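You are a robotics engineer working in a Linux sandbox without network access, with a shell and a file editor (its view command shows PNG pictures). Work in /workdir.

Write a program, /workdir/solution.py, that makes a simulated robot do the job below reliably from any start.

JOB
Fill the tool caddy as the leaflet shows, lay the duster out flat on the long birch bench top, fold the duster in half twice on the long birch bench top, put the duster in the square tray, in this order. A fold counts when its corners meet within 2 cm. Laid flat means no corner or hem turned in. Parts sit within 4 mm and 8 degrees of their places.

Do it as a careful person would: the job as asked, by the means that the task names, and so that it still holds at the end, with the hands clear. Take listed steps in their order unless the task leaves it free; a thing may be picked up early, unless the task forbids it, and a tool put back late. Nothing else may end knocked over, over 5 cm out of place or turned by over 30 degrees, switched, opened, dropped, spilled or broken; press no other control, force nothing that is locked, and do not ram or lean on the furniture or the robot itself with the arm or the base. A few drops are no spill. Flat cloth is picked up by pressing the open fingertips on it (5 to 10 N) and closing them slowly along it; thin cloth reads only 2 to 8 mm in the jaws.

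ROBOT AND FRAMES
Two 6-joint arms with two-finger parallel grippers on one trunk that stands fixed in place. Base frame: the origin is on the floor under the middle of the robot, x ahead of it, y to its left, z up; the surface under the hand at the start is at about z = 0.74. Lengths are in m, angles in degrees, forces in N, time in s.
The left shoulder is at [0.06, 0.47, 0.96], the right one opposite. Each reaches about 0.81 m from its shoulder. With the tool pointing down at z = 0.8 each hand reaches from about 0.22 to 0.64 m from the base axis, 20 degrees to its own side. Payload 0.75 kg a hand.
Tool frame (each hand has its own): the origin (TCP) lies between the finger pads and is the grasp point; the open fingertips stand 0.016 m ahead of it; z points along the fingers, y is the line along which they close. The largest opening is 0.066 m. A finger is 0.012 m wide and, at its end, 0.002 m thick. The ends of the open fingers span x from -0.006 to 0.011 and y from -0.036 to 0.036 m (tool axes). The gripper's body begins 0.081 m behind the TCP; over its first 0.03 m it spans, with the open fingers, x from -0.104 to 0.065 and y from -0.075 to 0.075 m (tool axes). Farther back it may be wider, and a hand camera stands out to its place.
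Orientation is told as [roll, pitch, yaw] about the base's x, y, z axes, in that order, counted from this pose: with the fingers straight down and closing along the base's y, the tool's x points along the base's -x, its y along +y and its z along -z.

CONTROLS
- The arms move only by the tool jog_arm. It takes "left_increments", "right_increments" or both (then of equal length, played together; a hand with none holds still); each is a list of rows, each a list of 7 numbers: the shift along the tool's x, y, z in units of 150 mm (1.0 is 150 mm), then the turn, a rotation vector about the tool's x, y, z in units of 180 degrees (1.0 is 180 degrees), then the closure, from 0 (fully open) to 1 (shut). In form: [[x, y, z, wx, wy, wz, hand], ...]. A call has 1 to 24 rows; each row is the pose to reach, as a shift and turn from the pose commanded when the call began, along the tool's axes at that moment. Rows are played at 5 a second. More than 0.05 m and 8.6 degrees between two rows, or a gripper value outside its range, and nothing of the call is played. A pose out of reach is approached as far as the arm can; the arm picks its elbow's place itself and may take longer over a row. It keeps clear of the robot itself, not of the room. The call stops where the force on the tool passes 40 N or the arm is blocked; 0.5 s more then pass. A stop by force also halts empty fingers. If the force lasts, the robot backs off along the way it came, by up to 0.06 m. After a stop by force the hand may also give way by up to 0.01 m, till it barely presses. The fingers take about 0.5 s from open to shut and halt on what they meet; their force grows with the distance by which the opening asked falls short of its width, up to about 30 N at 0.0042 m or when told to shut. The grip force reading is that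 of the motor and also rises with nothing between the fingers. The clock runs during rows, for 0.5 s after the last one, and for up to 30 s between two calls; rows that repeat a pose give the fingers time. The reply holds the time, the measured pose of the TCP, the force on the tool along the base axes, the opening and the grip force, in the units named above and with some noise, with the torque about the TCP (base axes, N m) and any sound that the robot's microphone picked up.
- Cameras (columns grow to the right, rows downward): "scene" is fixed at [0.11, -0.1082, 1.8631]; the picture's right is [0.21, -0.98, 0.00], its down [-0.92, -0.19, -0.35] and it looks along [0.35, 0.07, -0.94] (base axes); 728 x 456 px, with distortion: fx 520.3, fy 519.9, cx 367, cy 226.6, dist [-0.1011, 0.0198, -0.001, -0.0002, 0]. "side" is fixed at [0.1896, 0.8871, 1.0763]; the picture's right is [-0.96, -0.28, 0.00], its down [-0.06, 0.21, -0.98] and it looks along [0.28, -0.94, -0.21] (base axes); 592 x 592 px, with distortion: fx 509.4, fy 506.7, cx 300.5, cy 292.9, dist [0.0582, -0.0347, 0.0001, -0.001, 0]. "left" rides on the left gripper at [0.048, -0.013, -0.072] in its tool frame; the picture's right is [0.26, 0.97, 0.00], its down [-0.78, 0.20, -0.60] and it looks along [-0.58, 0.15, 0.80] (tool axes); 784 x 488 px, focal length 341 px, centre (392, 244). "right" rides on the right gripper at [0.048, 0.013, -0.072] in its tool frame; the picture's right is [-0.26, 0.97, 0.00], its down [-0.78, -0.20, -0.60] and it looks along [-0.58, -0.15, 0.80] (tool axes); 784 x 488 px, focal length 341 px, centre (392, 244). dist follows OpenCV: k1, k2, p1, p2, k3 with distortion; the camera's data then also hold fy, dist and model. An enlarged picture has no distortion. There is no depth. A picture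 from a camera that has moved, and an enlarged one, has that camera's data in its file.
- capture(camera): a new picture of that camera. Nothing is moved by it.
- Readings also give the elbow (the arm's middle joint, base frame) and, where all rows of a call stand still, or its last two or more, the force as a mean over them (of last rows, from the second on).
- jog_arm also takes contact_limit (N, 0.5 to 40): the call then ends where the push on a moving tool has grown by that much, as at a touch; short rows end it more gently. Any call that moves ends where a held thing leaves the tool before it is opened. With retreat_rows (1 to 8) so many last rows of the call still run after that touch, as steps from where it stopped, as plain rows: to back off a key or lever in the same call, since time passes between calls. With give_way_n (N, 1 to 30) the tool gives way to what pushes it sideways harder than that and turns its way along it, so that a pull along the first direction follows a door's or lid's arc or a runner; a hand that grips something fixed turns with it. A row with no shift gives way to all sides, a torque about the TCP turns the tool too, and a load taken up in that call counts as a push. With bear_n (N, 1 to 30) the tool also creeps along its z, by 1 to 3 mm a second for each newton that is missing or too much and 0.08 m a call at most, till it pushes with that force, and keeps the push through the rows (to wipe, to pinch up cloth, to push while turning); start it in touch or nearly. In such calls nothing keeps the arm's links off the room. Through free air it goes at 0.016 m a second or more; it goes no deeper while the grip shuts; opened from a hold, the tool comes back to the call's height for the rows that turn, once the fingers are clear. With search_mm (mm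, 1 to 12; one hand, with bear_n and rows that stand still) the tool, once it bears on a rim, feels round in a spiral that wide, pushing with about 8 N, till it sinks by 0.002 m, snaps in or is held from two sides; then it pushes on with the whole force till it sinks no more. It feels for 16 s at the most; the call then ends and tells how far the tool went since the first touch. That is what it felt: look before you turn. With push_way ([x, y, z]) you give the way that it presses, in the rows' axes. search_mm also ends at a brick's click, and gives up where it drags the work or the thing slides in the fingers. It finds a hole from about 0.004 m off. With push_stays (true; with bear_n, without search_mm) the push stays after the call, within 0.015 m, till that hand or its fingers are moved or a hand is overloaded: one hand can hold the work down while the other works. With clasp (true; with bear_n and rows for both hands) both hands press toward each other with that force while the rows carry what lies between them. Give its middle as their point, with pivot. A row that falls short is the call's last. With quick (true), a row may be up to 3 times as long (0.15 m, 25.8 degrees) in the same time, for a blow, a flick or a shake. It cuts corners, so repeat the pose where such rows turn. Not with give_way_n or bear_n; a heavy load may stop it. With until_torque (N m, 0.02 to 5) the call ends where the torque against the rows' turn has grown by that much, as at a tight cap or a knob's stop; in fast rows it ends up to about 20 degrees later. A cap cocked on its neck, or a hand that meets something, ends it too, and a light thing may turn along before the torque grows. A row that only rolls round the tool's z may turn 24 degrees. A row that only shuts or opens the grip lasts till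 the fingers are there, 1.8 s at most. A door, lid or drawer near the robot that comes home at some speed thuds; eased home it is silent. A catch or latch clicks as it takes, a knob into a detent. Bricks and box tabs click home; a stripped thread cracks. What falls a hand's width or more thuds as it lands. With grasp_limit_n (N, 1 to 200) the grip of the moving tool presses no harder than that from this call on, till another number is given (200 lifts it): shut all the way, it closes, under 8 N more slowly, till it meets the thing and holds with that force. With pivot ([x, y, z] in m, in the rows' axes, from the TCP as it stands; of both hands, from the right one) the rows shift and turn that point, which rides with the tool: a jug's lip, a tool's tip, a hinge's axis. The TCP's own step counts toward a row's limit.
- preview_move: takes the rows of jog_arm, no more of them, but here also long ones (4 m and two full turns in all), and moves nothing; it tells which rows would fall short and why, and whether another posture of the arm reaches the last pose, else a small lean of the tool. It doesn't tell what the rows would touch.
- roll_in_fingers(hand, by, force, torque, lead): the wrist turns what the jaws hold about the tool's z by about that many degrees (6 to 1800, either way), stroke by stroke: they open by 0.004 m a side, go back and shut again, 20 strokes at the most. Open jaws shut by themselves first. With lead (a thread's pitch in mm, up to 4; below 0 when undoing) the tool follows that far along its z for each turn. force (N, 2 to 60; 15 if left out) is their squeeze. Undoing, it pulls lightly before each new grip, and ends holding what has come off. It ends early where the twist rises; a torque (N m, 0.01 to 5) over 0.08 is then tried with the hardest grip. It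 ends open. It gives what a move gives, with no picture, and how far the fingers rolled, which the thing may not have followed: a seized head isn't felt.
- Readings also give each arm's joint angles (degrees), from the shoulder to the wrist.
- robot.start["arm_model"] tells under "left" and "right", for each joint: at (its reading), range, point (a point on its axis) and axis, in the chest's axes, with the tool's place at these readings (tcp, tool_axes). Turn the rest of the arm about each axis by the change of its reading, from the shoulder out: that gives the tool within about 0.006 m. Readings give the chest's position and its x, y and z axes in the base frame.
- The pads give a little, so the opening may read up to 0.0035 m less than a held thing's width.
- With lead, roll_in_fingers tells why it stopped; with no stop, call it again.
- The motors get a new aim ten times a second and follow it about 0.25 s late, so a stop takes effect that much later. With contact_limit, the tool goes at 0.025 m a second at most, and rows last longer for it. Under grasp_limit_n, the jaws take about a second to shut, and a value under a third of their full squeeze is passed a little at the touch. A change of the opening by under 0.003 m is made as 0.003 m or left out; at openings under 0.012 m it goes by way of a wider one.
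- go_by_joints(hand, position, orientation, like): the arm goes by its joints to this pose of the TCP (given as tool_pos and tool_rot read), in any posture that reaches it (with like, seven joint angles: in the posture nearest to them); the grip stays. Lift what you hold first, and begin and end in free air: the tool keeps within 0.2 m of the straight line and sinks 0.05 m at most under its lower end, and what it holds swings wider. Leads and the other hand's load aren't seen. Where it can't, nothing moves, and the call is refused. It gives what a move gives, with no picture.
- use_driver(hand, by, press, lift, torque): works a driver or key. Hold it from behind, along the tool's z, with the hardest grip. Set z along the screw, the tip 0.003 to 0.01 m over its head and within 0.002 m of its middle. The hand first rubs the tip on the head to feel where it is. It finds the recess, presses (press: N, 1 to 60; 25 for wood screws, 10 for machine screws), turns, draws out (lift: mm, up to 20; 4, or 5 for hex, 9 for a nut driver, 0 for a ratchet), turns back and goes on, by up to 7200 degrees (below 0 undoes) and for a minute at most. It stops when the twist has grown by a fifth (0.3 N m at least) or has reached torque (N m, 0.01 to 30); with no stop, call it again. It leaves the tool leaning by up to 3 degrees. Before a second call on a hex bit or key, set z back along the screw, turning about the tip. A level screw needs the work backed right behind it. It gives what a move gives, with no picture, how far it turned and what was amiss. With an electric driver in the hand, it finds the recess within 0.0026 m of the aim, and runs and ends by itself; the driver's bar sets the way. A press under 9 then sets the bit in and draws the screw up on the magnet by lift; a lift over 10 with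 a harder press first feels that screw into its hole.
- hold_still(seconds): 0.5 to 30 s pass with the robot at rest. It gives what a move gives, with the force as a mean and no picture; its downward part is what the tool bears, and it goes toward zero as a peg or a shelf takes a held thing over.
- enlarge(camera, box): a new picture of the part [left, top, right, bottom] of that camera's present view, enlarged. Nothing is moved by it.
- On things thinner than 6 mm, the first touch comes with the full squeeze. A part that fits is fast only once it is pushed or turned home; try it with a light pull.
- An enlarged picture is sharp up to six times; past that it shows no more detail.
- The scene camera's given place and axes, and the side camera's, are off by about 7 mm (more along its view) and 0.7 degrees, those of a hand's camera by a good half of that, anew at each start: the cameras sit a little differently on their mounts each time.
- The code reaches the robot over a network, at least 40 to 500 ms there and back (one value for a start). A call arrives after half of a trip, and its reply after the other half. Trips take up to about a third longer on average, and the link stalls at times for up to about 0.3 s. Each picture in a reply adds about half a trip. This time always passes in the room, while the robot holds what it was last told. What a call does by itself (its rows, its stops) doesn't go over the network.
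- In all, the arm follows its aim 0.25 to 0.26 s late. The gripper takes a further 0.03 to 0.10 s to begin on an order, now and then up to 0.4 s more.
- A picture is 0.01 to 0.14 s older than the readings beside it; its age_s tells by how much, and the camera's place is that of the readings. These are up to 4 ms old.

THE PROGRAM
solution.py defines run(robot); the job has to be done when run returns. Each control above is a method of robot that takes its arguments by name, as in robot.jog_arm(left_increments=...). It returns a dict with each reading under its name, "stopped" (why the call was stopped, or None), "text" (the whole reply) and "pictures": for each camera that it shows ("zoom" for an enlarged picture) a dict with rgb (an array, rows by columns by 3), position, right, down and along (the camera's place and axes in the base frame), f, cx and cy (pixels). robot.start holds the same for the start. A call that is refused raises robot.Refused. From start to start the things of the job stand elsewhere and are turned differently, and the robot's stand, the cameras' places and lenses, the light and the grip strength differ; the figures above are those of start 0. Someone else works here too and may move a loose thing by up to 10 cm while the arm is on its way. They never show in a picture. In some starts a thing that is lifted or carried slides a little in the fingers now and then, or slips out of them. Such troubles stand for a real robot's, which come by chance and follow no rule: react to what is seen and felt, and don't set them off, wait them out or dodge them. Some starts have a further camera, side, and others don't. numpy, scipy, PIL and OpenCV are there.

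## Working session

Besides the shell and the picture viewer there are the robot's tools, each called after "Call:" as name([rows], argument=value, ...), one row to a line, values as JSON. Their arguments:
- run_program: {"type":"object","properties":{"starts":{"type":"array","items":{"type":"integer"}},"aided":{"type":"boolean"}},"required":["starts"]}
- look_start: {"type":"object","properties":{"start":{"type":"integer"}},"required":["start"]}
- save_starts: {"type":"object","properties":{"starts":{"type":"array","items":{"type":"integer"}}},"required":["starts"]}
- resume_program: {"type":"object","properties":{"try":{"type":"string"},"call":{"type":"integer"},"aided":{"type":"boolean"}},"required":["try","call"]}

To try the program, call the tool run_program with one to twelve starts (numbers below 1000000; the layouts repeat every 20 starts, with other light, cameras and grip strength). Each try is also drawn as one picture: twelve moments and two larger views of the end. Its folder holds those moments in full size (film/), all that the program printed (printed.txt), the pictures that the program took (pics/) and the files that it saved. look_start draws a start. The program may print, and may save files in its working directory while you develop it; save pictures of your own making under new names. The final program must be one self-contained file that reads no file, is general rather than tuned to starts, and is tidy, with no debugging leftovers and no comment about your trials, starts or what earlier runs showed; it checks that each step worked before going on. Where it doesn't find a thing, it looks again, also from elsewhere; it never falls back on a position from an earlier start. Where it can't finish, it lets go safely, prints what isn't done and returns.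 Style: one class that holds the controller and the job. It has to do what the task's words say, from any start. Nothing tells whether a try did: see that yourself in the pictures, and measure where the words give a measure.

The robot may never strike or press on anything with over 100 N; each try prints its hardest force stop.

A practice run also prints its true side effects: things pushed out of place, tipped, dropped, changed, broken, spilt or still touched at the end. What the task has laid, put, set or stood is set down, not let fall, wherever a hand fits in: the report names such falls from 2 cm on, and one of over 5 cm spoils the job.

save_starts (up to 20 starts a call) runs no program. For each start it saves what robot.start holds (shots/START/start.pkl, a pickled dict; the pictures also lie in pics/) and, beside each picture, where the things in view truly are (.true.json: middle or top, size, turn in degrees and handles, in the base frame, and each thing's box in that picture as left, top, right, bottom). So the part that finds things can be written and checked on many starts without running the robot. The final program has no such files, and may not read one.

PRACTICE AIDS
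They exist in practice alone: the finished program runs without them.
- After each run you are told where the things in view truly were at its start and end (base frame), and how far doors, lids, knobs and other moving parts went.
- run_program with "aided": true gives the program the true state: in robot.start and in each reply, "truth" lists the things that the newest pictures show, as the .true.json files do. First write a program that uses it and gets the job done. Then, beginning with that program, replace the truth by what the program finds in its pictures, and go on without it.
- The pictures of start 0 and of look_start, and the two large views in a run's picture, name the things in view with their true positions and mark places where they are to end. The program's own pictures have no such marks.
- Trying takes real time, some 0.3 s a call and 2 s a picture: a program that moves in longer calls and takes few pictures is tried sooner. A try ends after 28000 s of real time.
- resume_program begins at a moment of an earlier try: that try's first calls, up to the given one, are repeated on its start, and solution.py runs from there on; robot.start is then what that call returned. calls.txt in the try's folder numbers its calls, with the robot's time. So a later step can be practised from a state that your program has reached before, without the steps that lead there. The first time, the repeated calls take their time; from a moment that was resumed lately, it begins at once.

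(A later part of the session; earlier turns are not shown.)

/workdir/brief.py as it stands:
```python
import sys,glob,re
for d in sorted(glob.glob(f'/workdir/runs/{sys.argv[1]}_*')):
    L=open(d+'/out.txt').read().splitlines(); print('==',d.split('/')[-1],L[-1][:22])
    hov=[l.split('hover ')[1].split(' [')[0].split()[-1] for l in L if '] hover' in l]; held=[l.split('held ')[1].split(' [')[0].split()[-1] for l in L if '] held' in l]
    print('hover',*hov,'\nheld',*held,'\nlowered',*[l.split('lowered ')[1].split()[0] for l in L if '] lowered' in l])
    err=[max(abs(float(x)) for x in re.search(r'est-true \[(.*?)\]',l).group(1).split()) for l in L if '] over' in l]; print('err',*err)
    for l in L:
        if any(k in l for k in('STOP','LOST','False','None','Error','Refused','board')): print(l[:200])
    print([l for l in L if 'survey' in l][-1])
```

```bash
cd /workdir; python brief.py 018
```

```text
== 018_start43 [246 439s 332r] MARK f
hover 0.36 0.53 0.54 0.63 0.44 0.39 
held 0.44 0.45 0.35 0.62 0.37 0.53 0.53 0.53 0.53 
lowered 0.1 -0.6 -0.5 -0.3 -0.3 22.1 36.6 -0.8
err 1.4 1.0 0.6 0.3 0.5 2.3 2.7 1.4 0.8
[36 76s 55r] board [-82.5   0.  -34. ] tray [-0.3 -1.3 16. ] 7 -82.0
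[246 439s 332r] survey red:IN blu:IN bla:IN yel:IN dro:IN pun:IN [0.535, 0.08, 0.766] -90.0
== 018_start46 [273 510s 405r] MARK f
hover 0.66 0.17 0.23 0.31 0.5 0.51 0.62 0.5 0.51 
held 0.53 0.49 0.37 0.62 0.37 0.34 0.38 0.5 
lowered -0.4 1.1 -0.6 -0.3 23.6 33.4 0.3 -0.7
err 0.1 0.7 0.2 0.5 0.8 0.3 1.1 1.7
[37 74s 55r] board [-82.5   0.  -34. ] tray [ 0.5  1.  16. ] -4 -95.0
[64 135s 122r] plan blue tube False ('right', np.float64(4.8))
[72 153s 137r] plan blue tube False ('right', np.float64(4.8))
[79 170s 152r] plan blue tube False ('right', np.float64(4.8))
[273 510s 405r] survey red:IN blu:IN bla:IN yel:IN dro:IN pun:IN [0.486, 0.129, 0.766] -90.0
== 018_start48 [311 459s 369r] MARK f
hover 0.6 0.64 0.58 0.58 0.52 0.65 0.5 0.47 
held 0.49 0.5 0.48 0.48 0.47 0.48 0.47 0.5 0.38 0.61 0.34 0.53 
lowered 0.2 23.2 31.4 31.0 29.4 36.4 32.5 -0.5 -0.5 -0.3 0.6 -0.5
err 0.7 1.0 1.0 1.2 1.1 0.8 0.8 1.3 1.0 0.7 0.4 0.5
[37 64s 49r] board [-85.   0. -34.] tray [-0.7 -0.6 16. ] -4 -94.0
[68 118s 109r] plan blue tube False ('right', np.float64(5.1))
[311 459s 369r] survey red:IN blu:IN bla:IN yel:IN dro:IN pun:IN [0.535, 0.08, 0.766] -90.0
== 018_start51 [211 380s 303r] MARK f
hover 0.52 0.45 0.54 0.66 0.5 0.51 
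held 0.45 0.48 0.37 0.63 0.35 0.53 
lowered -0.3 -0.3 -0.8 -0.2 -0.2 -1.1
err 1.1 1.2 0.6 0.7 0.5 1.2
[37 74s 54r] board [-85.   0. -34.] tray [ 1.5 -0.6 16. ] 9 -81.0
[211 380s 303r] survey red:IN blu:IN bla:IN yel:IN dro:IN pun:IN [0.535, 0.08, 0.766] -90.0
== 018_start56 [232 355s 297r] MARK f
hover 0.58 0.52 0.42 0.49 0.62 0.55 0.5 
held 0.53 0.45 0.32 0.56 0.29 0.48 
lowered -0.4 -0.7 1.3 -0.2 1.2 -1.8
err 0.7 0.9 0.9 0.4 0.9 3.3
[39 63s 51r] board [-82.5   0.  -34. ] tray [-0.3  2.3 16. ] 3 -86.0
[92 150s 139r] plan black tube False ('right', np.float64(5.6))
[232 355s 297r] survey red:IN blu:IN bla:IN yel:IN dro:IN pun:IN [0.485, 0.13, 0.766] -90.0
== 018_start58 [220 342s 282r] MARK f
hover 0.53 0.53 0.51 0.65 0.46 0.37 
held 0.43 0.42 0.37 0.59 0.3 0.48 
lowered -0.2 1.1 0.9 -0.1 -0.4 -0.8
err 0.7 1.1 0.7 0.6 0.7 1.5
[39 66s 57r] board [-82.5   2.5 -34. ] tray [ 2.1  1.4 16. ] 0 -92.0
[220 342s 282r] survey red:IN blu:IN bla:IN yel:IN dro:IN pun:IN [0.535, 0.08, 0.766] -90.0
```

```bash
cd /workdir && ls && wc -l parts/* dev/*.py
```

```text
an1.py
an2.py
an3.py
brief.py
build.py
dev
mont.py
parts
pics
pnp.pkl
runs
shots
solution.py
start0
t1.py
t2.py
t3.py
t4.py
t5.py
t6.py
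t7.py
t8.py
t9.py
tile.py
v
   212 parts/00_head.py
   271 parts/10_motion.py
   246 parts/20_camera.py
   105 parts/30_parts.py
   183 parts/40_caddy.py
   124 parts/50_cloth_moves.py
    60 dev/base.py
    92 dev/exp.py
  1145 dev/job.py
    29 dev/kin.py
    21 dev/off.py
    53 dev/pnp.py
    20 dev/u.py
  2561 total
```

```bash
cd /workdir && cat parts/00_head.py parts/10_motion.py
```

```text
"""Fill the tool caddy, then flatten the duster, fold it twice and put it in the tray.

Lengths are in metres, angles in radians unless a name says otherwise, and poses are
4 x 4 matrices in the base frame.
"""
from itertools import product
from types import SimpleNamespace as Record

import cv2
import numpy as np
from scipy import ndimage
from scipy.optimize import least_squares
from scipy.spatial.transform import Rotation

# The robot.
HANDS = ("left", "right")
SIDE = {"left": -1.0, "right": 1.0}
DEGREE = np.pi / 180
UP = np.array([0.0, 0.0, 1.0])
FINGERS_DOWN = np.diag([-1.0, 1.0, -1.0])
FLANGE = np.array([[0.0, 0.0, 1.0], [0.0, 1.0, 0.0], [-1.0, 0.0, 0.0]])
JOINT_LOW = DEGREE * np.array([-165, -95, 34, -100, 20, -168])
JOINT_HIGH = DEGREE * np.array([165, 64, 165, 100, 120, 168])
JOINT_PLAY = DEGREE * np.array([[-0.3, -0.75, -0.4, -0.14, -0.14, -0.14],
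                                [0.3, 0.5, 0.3, 0.14, 0.14, 0.14]])
JOINT_GIVE = 0.42 * DEGREE
PARKED = DEGREE * np.array([80, -20, 115, 0, 85, 0])
FULL_OPENING = 0.066
FINGERTIP = 0.016
HAND_CAMERA = np.array([0.048, 0.0, -0.072])

# The bench and the things on it.
BENCH = 0.74
BOARD = np.array([0.30, 0.25, 0.009])
CADDY = np.array([0.092, 0.172, 0.034])
BOARD_TOP = BENCH + BOARD[2]
CADDY_TOP = BOARD_TOP + CADDY[2]
TRAY = np.array([0.23, 0.23, 0.025])
WOOD = np.array([0.28, -0.42])
GREY = np.array([-0.03, 0.05])
# The caddy's holes as the leaflet shows them from above, and the coloured rings round them.
HOLES = {
    "red tube": (0.023, -0.056), "blue tube": (0.023, 0.0), "black tube": (0.023, 0.056),
    "yellow tube": (-0.023, 0.056), "dropper": (-0.023, 0.0), "punch": (-0.023, -0.056),
}
RINGS = {
    "red tube": (0.01685, (0.90, 0.46)), "blue tube": (0.01685, (-0.96, 1.13)),
    "black tube": (0.01685, (-0.27, 0.46)), "yellow tube": (0.01685, (-0.07, -0.77)),
    "punch": (0.01285, (-1.04, 0.31)),
}
# The parts, in the leaflet's order. Each is a profile of (height, half width, material up to there).
PARTS = {colour + " tube": [(0, 0.012, colour), (0.001, 0.013, colour), (0.032, 0.013, colour),
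                            (0.049, 0.013, "white"), (0.067, 0.0133, colour), (0.068, 0.0124, colour),
                            (0.068, 0, colour)] for colour in ("red", "blue", "black", "yellow")}
PARTS["dropper"] = [(0, 0.0105, "cream"), (0.0015, 0.012, "cream"), (0.0505, 0.012, "cream"),
                    (0.052, 0.0105, "cream"), (0.052, 0.0075, "cream"), (0.0615, 0.0075, "white"),
                    (0.066, 0.0032, "white"), (0.08, 0.0016, "white"), (0.08, 0, "white")]
PARTS["punch"] = [(0, 0.0078, "teal"), (0.0012, 0.009, "teal"), (0.0505, 0.009, "teal"),
                  (0.0595, 0.004, "teal"), (0.0595, 0.002, "teal"), (0.084, 0.002, "steel"),
                  (0.084, 0, "steel")]
# Materials: their tint, how pale it may look, and the range of their brightness (see shades).
MATERIALS = {
    "red": (1.15, 0.05, 0.4, 3.8, 5.2), "blue": (-0.68, 0.72, 0.5, 4.0, 5.3),
    "yellow": (0.22, -1.22, 0.55, 4.0, 5.3), "teal": (-0.82, -0.03, 0.5, 4.0, 5.1),
    "black": (0.02, 0.01, 0, 3.0, 4.2), "white": (0.02, -0.04, 0, 5.15, 6.0),
    "cream": (0.09, -0.34, 0.85, 4.6, 5.5), "steel": (0.01, -0.04, 0, 4.2, 5.1),
}
HOLE_DEPTH = 0.024
GRIP_HEIGHT = 0.05
DUSTER = 0.27


def turn(vector):
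    """The rotation matrix of a rotation vector."""
    return cv2.Rodrigues(np.array(vector, float))[0]


def turn_of(axes):
    """The rotation vector of a rotation matrix."""
    return Rotation.from_matrix(axes).as_rotvec()


def frame(position=(0, 0, 0), axes=np.eye(3)):
    pose = np.eye(4)
    pose[:3, :3], pose[:3, 3] = axes, position
    return pose


def nudge(six):
    """The pose made of a shift and a rotation vector."""
    return frame(six[:3], turn(six[3:]))


def difference(start, end):
    """The shift and rotation vector from one pose to another, in the axes of the first."""
    step = np.linalg.inv(start) @ end
    return np.r_[step[:3, 3], turn_of(step[:3, :3])]


def carry(pose, points):
    return np.asarray(points) @ pose[:3, :3].T + pose[:3, 3]


def shifted(pose, shift):
    return frame(pose[:3, 3] + shift, pose[:3, :3])


def at_height(point, height):
    return np.array([point[0], point[1], height])


def pointing(yaw=0.0, lean=0.0, roll=0.0):
    """Tool axes with the fingers down, leaning toward the heading yaw."""
    return turn([0, 0, yaw]) @ turn([0, -lean, 0]) @ turn([roll, 0, 0]) @ FINGERS_DOWN


def length(vectors):
    return np.linalg.norm(vectors, axis=-1)


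def unit(vectors):
    return vectors / np.maximum(length(vectors), 1e-12)[..., None]


def heading(vector):
    return np.arctan2(vector[1], vector[0])


def spin(angle):
    return frame(axes=turn(angle * UP))


def circle(count):
    angles = np.arange(count) * 2 * np.pi / count
    return np.c_[np.cos(angles), np.sin(angles), np.zeros(count)]


def shades(rgb, blur=0.7):
    """Per pixel: log red over green, log blue over green, and log brightness."""
    logs = np.log(cv2.GaussianBlur(rgb.astype(np.float32), (0, 0), blur) + 10)
    red, green, blue = cv2.split(logs)
    return cv2.merge([red - green, blue - green, (red + green + blue) / 3])


def likeness(colours, materials):
    """From 0 to 1, how well shades fit rows of the table of materials."""
    materials = np.asarray(materials)
    tint, bright = materials[..., :2], colours[..., 2]
    share = np.clip((colours[..., :2] * tint).sum(-1) / (tint ** 2).sum(-1), materials[..., 2], 1.15)
    hue = length(colours[..., :2] - share[..., None] * tint) / (0.11 + 0.08 * length(tint))
    light = (bright - np.clip(bright, materials[..., 3], materials[..., 4])) / 0.25
    return np.nan_to_num(np.exp(-(hue ** 2 + light ** 2) / 2))


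def project(view, points, pose=None):
    """The pixels of points in a view, whose camera may be given another pose."""
    pose = view.pose if pose is None else pose
    local = (np.asarray(points) - pose[:3, 3]) @ pose[:3, :3]
    plane = local[..., :2] / np.maximum(local[..., 2:], 1e-3)
    if view.bend is not None:
        square = np.minimum((plane ** 2).sum(-1, keepdims=True), 2.0)
        plane = plane * (1 + view.bend[0] * square + view.bend[1] * square ** 2)
    return plane * view.focal + view.centre


def sample(image, pixels):
    """The image's values at pixels, NaN outside it."""
    count = pixels.size // 2
    grid = np.resize(pixels.astype(np.float32), (count // 1000 + 1, 1000, 2))
    values = cv2.remap(image, grid, None, cv2.INTER_LINEAR, borderValue=(np.nan,) * 4)
    return values.reshape(-1, *image.shape[2:])[:count].reshape(pixels.shape[:-1] + image.shape[2:])


def ground(low, high, height, cell):
    """A grid of points on a level plane; rows go along x and columns along y."""
    x, y = np.meshgrid(np.arange(low[0], high[0], cell), np.arange(low[1], high[1], cell),
                       indexing="ij")
    return np.dstack([x, y, np.full_like(x, height)])


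def annulus(inner, outer, cell):
    """A filter kernel that averages between two radii."""
    reach = int(0.026 / cell)
    radius = np.hypot(*np.mgrid[-reach:reach + 1, -reach:reach + 1]) * cell
    kernel = ((radius >= inner) & (radius <= outer)).astype(np.float32)
    return kernel / kernel.sum()



def mesh(profile):
    """The facets of a part, and each facet's four borders, which run anticlockwise round it."""
    rims = [(0, 0, profile[0][2])]
    for height, radius, material in profile:
        pieces = 1 + int((height - rims[-1][0]) / 0.007)
        rims += [(*rim, material) for rim in np.linspace(rims[-1][:2], (height, radius), pieces + 1)[1:]]
    spokes = circle(24)
    square = np.minimum(1 / np.abs(spokes).max(1, keepdims=True), 1.34)
    corners = np.array([spokes * radius * (square if material == "cream" and radius > 0.01 else 1)
                        + height * UP for height, radius, material in rims])
    onward = np.roll(corners, -1, 1)
    starts = np.array([corners[:-1], onward[:-1], onward[1:], corners[1:]]).reshape(4, -1, 3)
    index = np.arange(starts.shape[1]).reshape(-1, 24)
    beyond = np.array([np.r_[index[:1], index[:-1]], np.roll(index, -1, 1),
                       np.r_[index[1:], index[-1:]], np.roll(index, 1, 1)]).ravel()
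    middles, normals = starts.mean(0), np.cross(starts[2] - starts[0], starts[3] - starts[1])
    own = np.tile(index.ravel(), 4)
    materials = np.repeat([MATERIALS[material] for *_, material in rims[1:]], 24, 0)
    return Record(height=profile[-1][0], radius=profile[1][1], middles=middles, normals=normals,
                  own=own, beyond=beyond, materials=materials[own],
                  differ=(materials[own] != materials[beyond]).any(1),
                  convex=((middles[beyond] - middles[own]) * normals[own]).sum(1) < 1e-12,
                  ends=np.stack([starts, np.roll(starts, -1, 0)], 2).reshape(-1, 2, 3))

class Job:
    """The arms' controller and the job. A step that cannot be done raises RuntimeError."""

    def __init__(self, robot):
        self.robot = robot
        self.state = robot.start
        self.links = {hand: self.measure_links(hand) for hand in HANDS}
        self.offsets = {hand: np.zeros(6) for hand in HANDS}
        self.lead = {hand: np.zeros(6) for hand in HANDS}
        self.closure = {hand: 0.0 for hand in HANDS}
        self.mounts = {camera: np.zeros(6) for camera in HANDS + ("scene",)}
        self.casts = {camera: np.zeros(3, np.float32) for camera in self.mounts}
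        self.scene = None
        self.scene = self.view("scene", robot.start["pictures"]["scene"])
        self.sightings = []
        self.caddy = self.board = self.tray = self.cloth = None
        self.parts = {}
        self.chance = np.random.default_rng(1)
        self.shapes = {name: mesh(profile) for name, profile in PARTS.items()}

    # ---- Kinematics ----

    def measure_links(self, hand):
        model = self.robot.start["arm_model"][hand]
        shoulder, elbow, wrist = np.array(model["point"])[[1, 3, 5]]
        upper = elbow - shoulder
        outward = upper @ turn([0, 0, SIDE[hand] * model["at"][0] * DEGREE])[:, 0]
        return Record(shoulder=shoulder + self.state["chest position"], upper=length(upper),
                      crook=np.arctan2(outward, upper[2]) - model["at"][1] * DEGREE,
                      fore=length(wrist - elbow), hand=length(model["tcp"] - wrist))

    def forward(self, hand, joints):
        """The tool's pose at six joint angles."""
        links, side = self.links[hand], SIDE[hand]
        waist = turn([0, 0, side * joints[0]])
        fore = waist @ turn([0, joints[1] + joints[2] - np.pi / 2, 0])
        axes = (fore @ turn([side * joints[3], 0, 0]) @ turn([0, joints[4], 0])
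                @ turn([side * joints[5], 0, 0]) @ FLANGE)
        upper = waist @ turn([0, joints[1] + links.crook, 0]) @ UP
        return frame(links.shoulder + links.upper * upper + links.fore * fore[:, 0]
                     + links.hand * axes[:, 2], axes)

    def inverse(self, hand, pose):
        """The joint angles for a tool pose; out of reach, the arm is stretched toward it."""
        links, side = self.links[hand], SIDE[hand]
        wrist = pose[:3, 3] - links.hand * pose[:3, 2] - links.shoulder
        cosine = (wrist @ wrist - links.upper ** 2 - links.fore ** 2) / (2 * links.upper * links.fore)
        bend = np.arccos(np.clip(cosine, -1, 1))
        raised = np.arctan2(length(wrist[:2]), wrist[2]) - np.arctan2(
            links.fore * np.sin(bend), links.upper + links.fore * np.cos(bend))
        fore = turn([0, 0, heading(wrist)]) @ turn([0, raised + bend - np.pi / 2, 0])
        rest = fore.T @ pose[:3, :3] @ FLANGE.T
        return np.array([side * heading(wrist), raised - links.crook, bend + links.crook,
                         side * np.arctan2(rest[1, 0], -rest[2, 0]),
                         np.arccos(np.clip(rest[0, 0], -1, 1)),
                         side * np.arctan2(rest[0, 1], rest[0, 2])])

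    def slack(self, hand, *poses):
        """How far the joints stay from their limits at these poses; negative if out of reach."""
        joints = np.array([self.inverse(hand, pose) for pose in poses])
        return min((joints - JOINT_LOW).min(), (JOINT_HIGH - joints).min())

    def read_joints(self, hand):
        angles = Rotation.from_euler("xyz", self.state[hand + "_tool_rot"], degrees=True)
        return self.inverse(hand, frame(self.state[hand + "_tool_pos"],
                                        angles.as_matrix() @ FINGERS_DOWN))

    def joints(self, hand):
        return self.read_joints(hand) + self.offsets[hand]

    def pose(self, hand):
        """Where the tool truly is, as far as the calibration tells."""
        return self.forward(hand, self.joints(hand))

    def opening(self, hand):
        return self.state[hand + "_gripper_width"]

    # ---- Motion ----

    def call(self, control, **arguments):
        reply = getattr(self.robot, control)(**arguments)
        if "left_tool_pos" in reply:
            self.state = reply
        return reply

    def play(self, courses, closures=None, **options):
        """Play rows of joint angles for one or both hands; tells why they were stopped, if so.

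        Friction leaves each joint behind its command, so the command is kept ahead by that play.
        """
        courses = self.subdivide({hand: np.c_[course, np.broadcast_to(
            (closures or self.closure)[hand], len(course))] for hand, course in courses.items()})
        count = len(next(iter(courses.values())))
        for first in range(0, count, 24):
            rows, aims = {}, {}
            for hand, course in courses.items():
                last, lead, wanted = self.joints(hand), self.lead[hand], self.lead[hand]
                start = self.forward(hand, last + lead - self.offsets[hand])
                rows[hand + "_increments"] = []
                for joints, grip in zip(course[first:first + 24, :6], course[first:first + 24, 6]):
                    wanted = np.clip(wanted + 3 * (joints - last), np.minimum(wanted, JOINT_PLAY[0]),
                                     np.maximum(wanted, JOINT_PLAY[1]))
                    lead = lead + np.clip(wanted - lead, -0.7 * DEGREE, 0.7 * DEGREE)
                    step = difference(start, self.forward(hand, joints + lead - self.offsets[hand]))
                    rows[hand + "_increments"].append(
                        np.r_[step[:3] / 0.15, step[3:] / np.pi, grip].tolist())
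                    last, aims[hand] = joints, (joints + lead, float(grip))
            stopped = self.call("jog_arm", **rows, **options)["stopped"]
            for hand, (aim, grip) in aims.items():
                self.lead[hand] = np.clip(aim - self.joints(hand), *JOINT_PLAY) * (not stopped)
                self.lead[hand][1:3] = self.strain(hand)
                self.closure[hand] = grip
            if stopped:
                return stopped
        return None

    def subdivide(self, courses):
        """Put rows in between wherever a course would step farther than a row may."""
        courses = {hand: np.vstack([np.r_[self.joints(hand), course[0, 6]], course])
                   for hand, course in courses.items()}
        count = len(next(iter(courses.values())))
        pieces = [max(self.rows_needed(hand, np.linspace(*course[row:row + 2, :6], 3), 0.036, 6.4)
                      for hand, course in courses.items()) for row in range(count - 1)]
        times = [row + piece / many for row, many in enumerate(pieces) for piece in range(1, many + 1)]
        return {hand: np.array([np.interp(times, range(count), column) for column in course.T]).T
                for hand, course in courses.items()}

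    def strain(self, hand):
        """How far the shoulder's and elbow's commands lead the joints, judged by the force."""
        links, joints = self.links[hand], self.joints(hand)
        waist = turn([0, 0, SIDE[hand] * joints[0]])
        elbow = links.shoulder + links.upper * waist @ turn([0, joints[1] + links.crook, 0]) @ UP
        levers = carry(self.pose(hand), -links.hand * UP) - [links.shoulder, elbow]
        return -JOINT_GIVE * np.cross(levers, self.state[hand + "_wrist_force"]) @ waist[:, 1]

    def eased(self, hand, pose, pivot=0.0, margin=-0.04):
        """The pose, tilted outward about a point of the tool's axis until it is within reach."""
        point = carry(pose, pivot * UP)
        hinge = np.cross(unit(at_height(point - self.links[hand].shoulder, 0)), UP)
        best = (-np.inf, pose)
        for tilt in range(80):
            axes = turn(hinge * tilt * DEGREE) @ pose[:3, :3]
            tilted = frame(point - pivot * axes[:, 2], axes)
            slack = self.slack(hand, tilted)
            if slack > best[0]:
                best = (slack, tilted)
            if slack > margin:
                break
        return best[1]

    def between(self, hand, start, end, fractions):
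        """Joint rows along a straight line, turning the way that the wrist can follow."""
        change = self.inverse(hand, end) - self.inverse(hand, start)
        spin = SIDE[hand] * (change[0] - change[5]) * UP
        tilt = turn_of(turn(-spin) @ end[:3, :3] @ start[:3, :3].T)
        margin = min(-0.04, self.slack(hand, start, end) - 0.01)
        poses = [frame(start[:3, 3] + part * (end[:3, 3] - start[:3, 3]),
                       turn(part * spin) @ turn(part * tilt) @ start[:3, :3]) for part in fractions]
        return [self.inverse(hand, self.eased(hand, pose, margin=margin)) for pose in poses]

    def rows_needed(self, hand, course, stride, degrees=5.5):
        poses = [self.forward(hand, joints) for joints in course]
        steps = np.array([difference(a, b) for a, b in zip(poses, poses[1:])])
        size = max(length(steps[:, :3]).max() / stride, length(steps[:, 3:]).max() / DEGREE / degrees)
        return max(1, int(np.ceil(size * len(steps) - 0.01)))

    def move(self, paths, stride=0.031, **options):
        """Take hands through their waypoints together, in straight lines."""
        paths = {hand: [self.pose(hand)] + list(np.reshape(path, (-1, 4, 4)))
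                 for hand, path in paths.items()}
        courses = {hand: [] for hand in paths}
        legs = len(next(iter(paths.values()))) - 1
        for leg in range(legs):
            ends = {hand: path[leg:leg + 2] for hand, path in paths.items()}
            count = max(self.rows_needed(hand, self.between(hand, *pair, np.linspace(0, 1, 7)), stride)
                        for hand, pair in ends.items())
            fractions = np.arange(1, count + 1) / count
            if leg == 0 and count > 2:
                fractions = np.r_[0.35 / count, fractions]
            if leg == legs - 1 and count > 1:
                fractions = np.r_[fractions[:-1], 1 - 0.3 / count, 1, 1]
            for hand, pair in ends.items():
                courses[hand] += self.between(hand, *pair, fractions)
        return self.play(courses, **options)

    def settle(self, goals, tolerance=0.003, tries=3):
        """Correct small misses until the hands rest at their goals; tells the miss that is left."""
        for left in range(tries, -1, -1):
            misses = {hand: difference(goal, self.pose(hand)) for hand, goal in goals.items()}
            misses = {hand: np.hypot(length(miss[:3]), 0.05 * length(miss[3:]))
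                      for hand, miss in misses.items()}
            off = {hand: goals[hand] for hand in goals if misses[hand] > tolerance}
            if not off or not left:
                return max(misses.values())
            self.move(off)

    def trim(self, hand, spot, target, tolerance=0.001, tries=5):
        """Swing the wrist, which has the least play, until a spot of the tool is over a target."""
        for _ in range(tries):
            pose = self.pose(hand)
            miss = at_height(target - carry(pose, spot), 0)
            if length(miss) < tolerance:
                return
            wrist = carry(pose, -self.links[hand].hand * UP)
            lever = carry(pose, spot) - wrist
            swing = turn(0.7 * np.cross(UP, miss) / lever[2])
            self.move({hand: frame(wrist + swing @ (pose[:3, 3] - wrist), swing @ pose[:3, :3])})

    def creep(self, hand, spot, shift):
        """Shift a spot of the tool a little; sideways by swinging the wrist, which has least play."""
        pose = self.pose(hand)
        point = carry(pose, spot)
        lever = point - carry(pose, -self.links[hand].hand * UP)
        swing = turn(np.cross(UP, shift) / min(lever[2], -0.15))
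        axes = swing @ pose[:3, :3]
        step = difference(pose, frame(point + shift - axes @ spot, axes))
        count = 1 + int(length(shift) / 0.003)
        return self.call("jog_arm", **{hand + "_increments": [
            [*map(float, np.r_[step[:3] / 0.15, step[3:] / np.pi] * row / count), self.closure[hand]]
            for row in range(1, count + 1)]})["stopped"]

    def lower(self, hand, spot, target, tolerance, gate=0.0):
        """Lower a spot of the tool to a target in small steps; tells how far above it that ended.

        The spot is kept over the target, and passes the height `gate` only once it is well so.
        It ends early where the arm no longer follows, which means a light touch.
        """
        lag, waits = 0.0, 0
        miss = target - carry(self.pose(hand), spot)
        for _ in range(30):
            height, aside = -miss[2], at_height(miss, 0)
            if height < 0.0015 or lag > (0.004 if self.strain(hand)[0] > 1.6 * DEGREE else 0.012):
                break
            down = min(np.clip(0.5 * abs(height - gate), 0.003, 0.012), height + 0.001)
            if height < gate - 0.003:
                aside *= length(aside) > 0.002
            elif height < gate + 0.006 and length(aside) > tolerance and waits < 5:
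                down, waits = 0.0005, waits + 1
            if self.creep(hand, spot, 0.7 * aside - down * UP):
                break
            miss = target - carry(self.pose(hand), spot)
            lag = max(0.0, lag + down - (height + miss[2]))
        self.lead[hand][1:3] = self.strain(hand)
        return -miss[2]

    def set_opening(self, hands, width, rows=2, **options):
        for_all = np.full(rows, 1 - width / FULL_OPENING)
        return self.play({hand: [self.joints(hand)] * rows for hand in hands},
                         {hand: for_all for hand in hands}, **options)

    def route(self, hand, goal, height):
        """Waypoints up to a safe height, across and down."""
        here = self.pose(hand)
        return [self.eased(hand, shifted(pose, UP * max(0, height - pose[2, 3])))
                for pose in (here, goal)] + [goal]

    def travel(self, goals, height=0.93, tolerance=0.004):
        """Bring hands to their goals over the top of everything on the bench."""
        stopped = self.move({hand: self.route(hand, goal, height) for hand, goal in goals.items()})
        if not stopped:
            self.settle(goals, tolerance)
        return stopped

    def park(self, *hands):
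        """Take hands back over the robot's own stand, out of the scene camera's way."""
        goals = {hand: self.forward(hand, PARKED) for hand in hands}
        goals = {hand: goal for hand, goal in goals.items()
                 if length(goal[:3, 3] - self.pose(hand)[:3, 3]) > 0.03}
        if goals:
            self.travel(goals, 0.97, 0.03)
```

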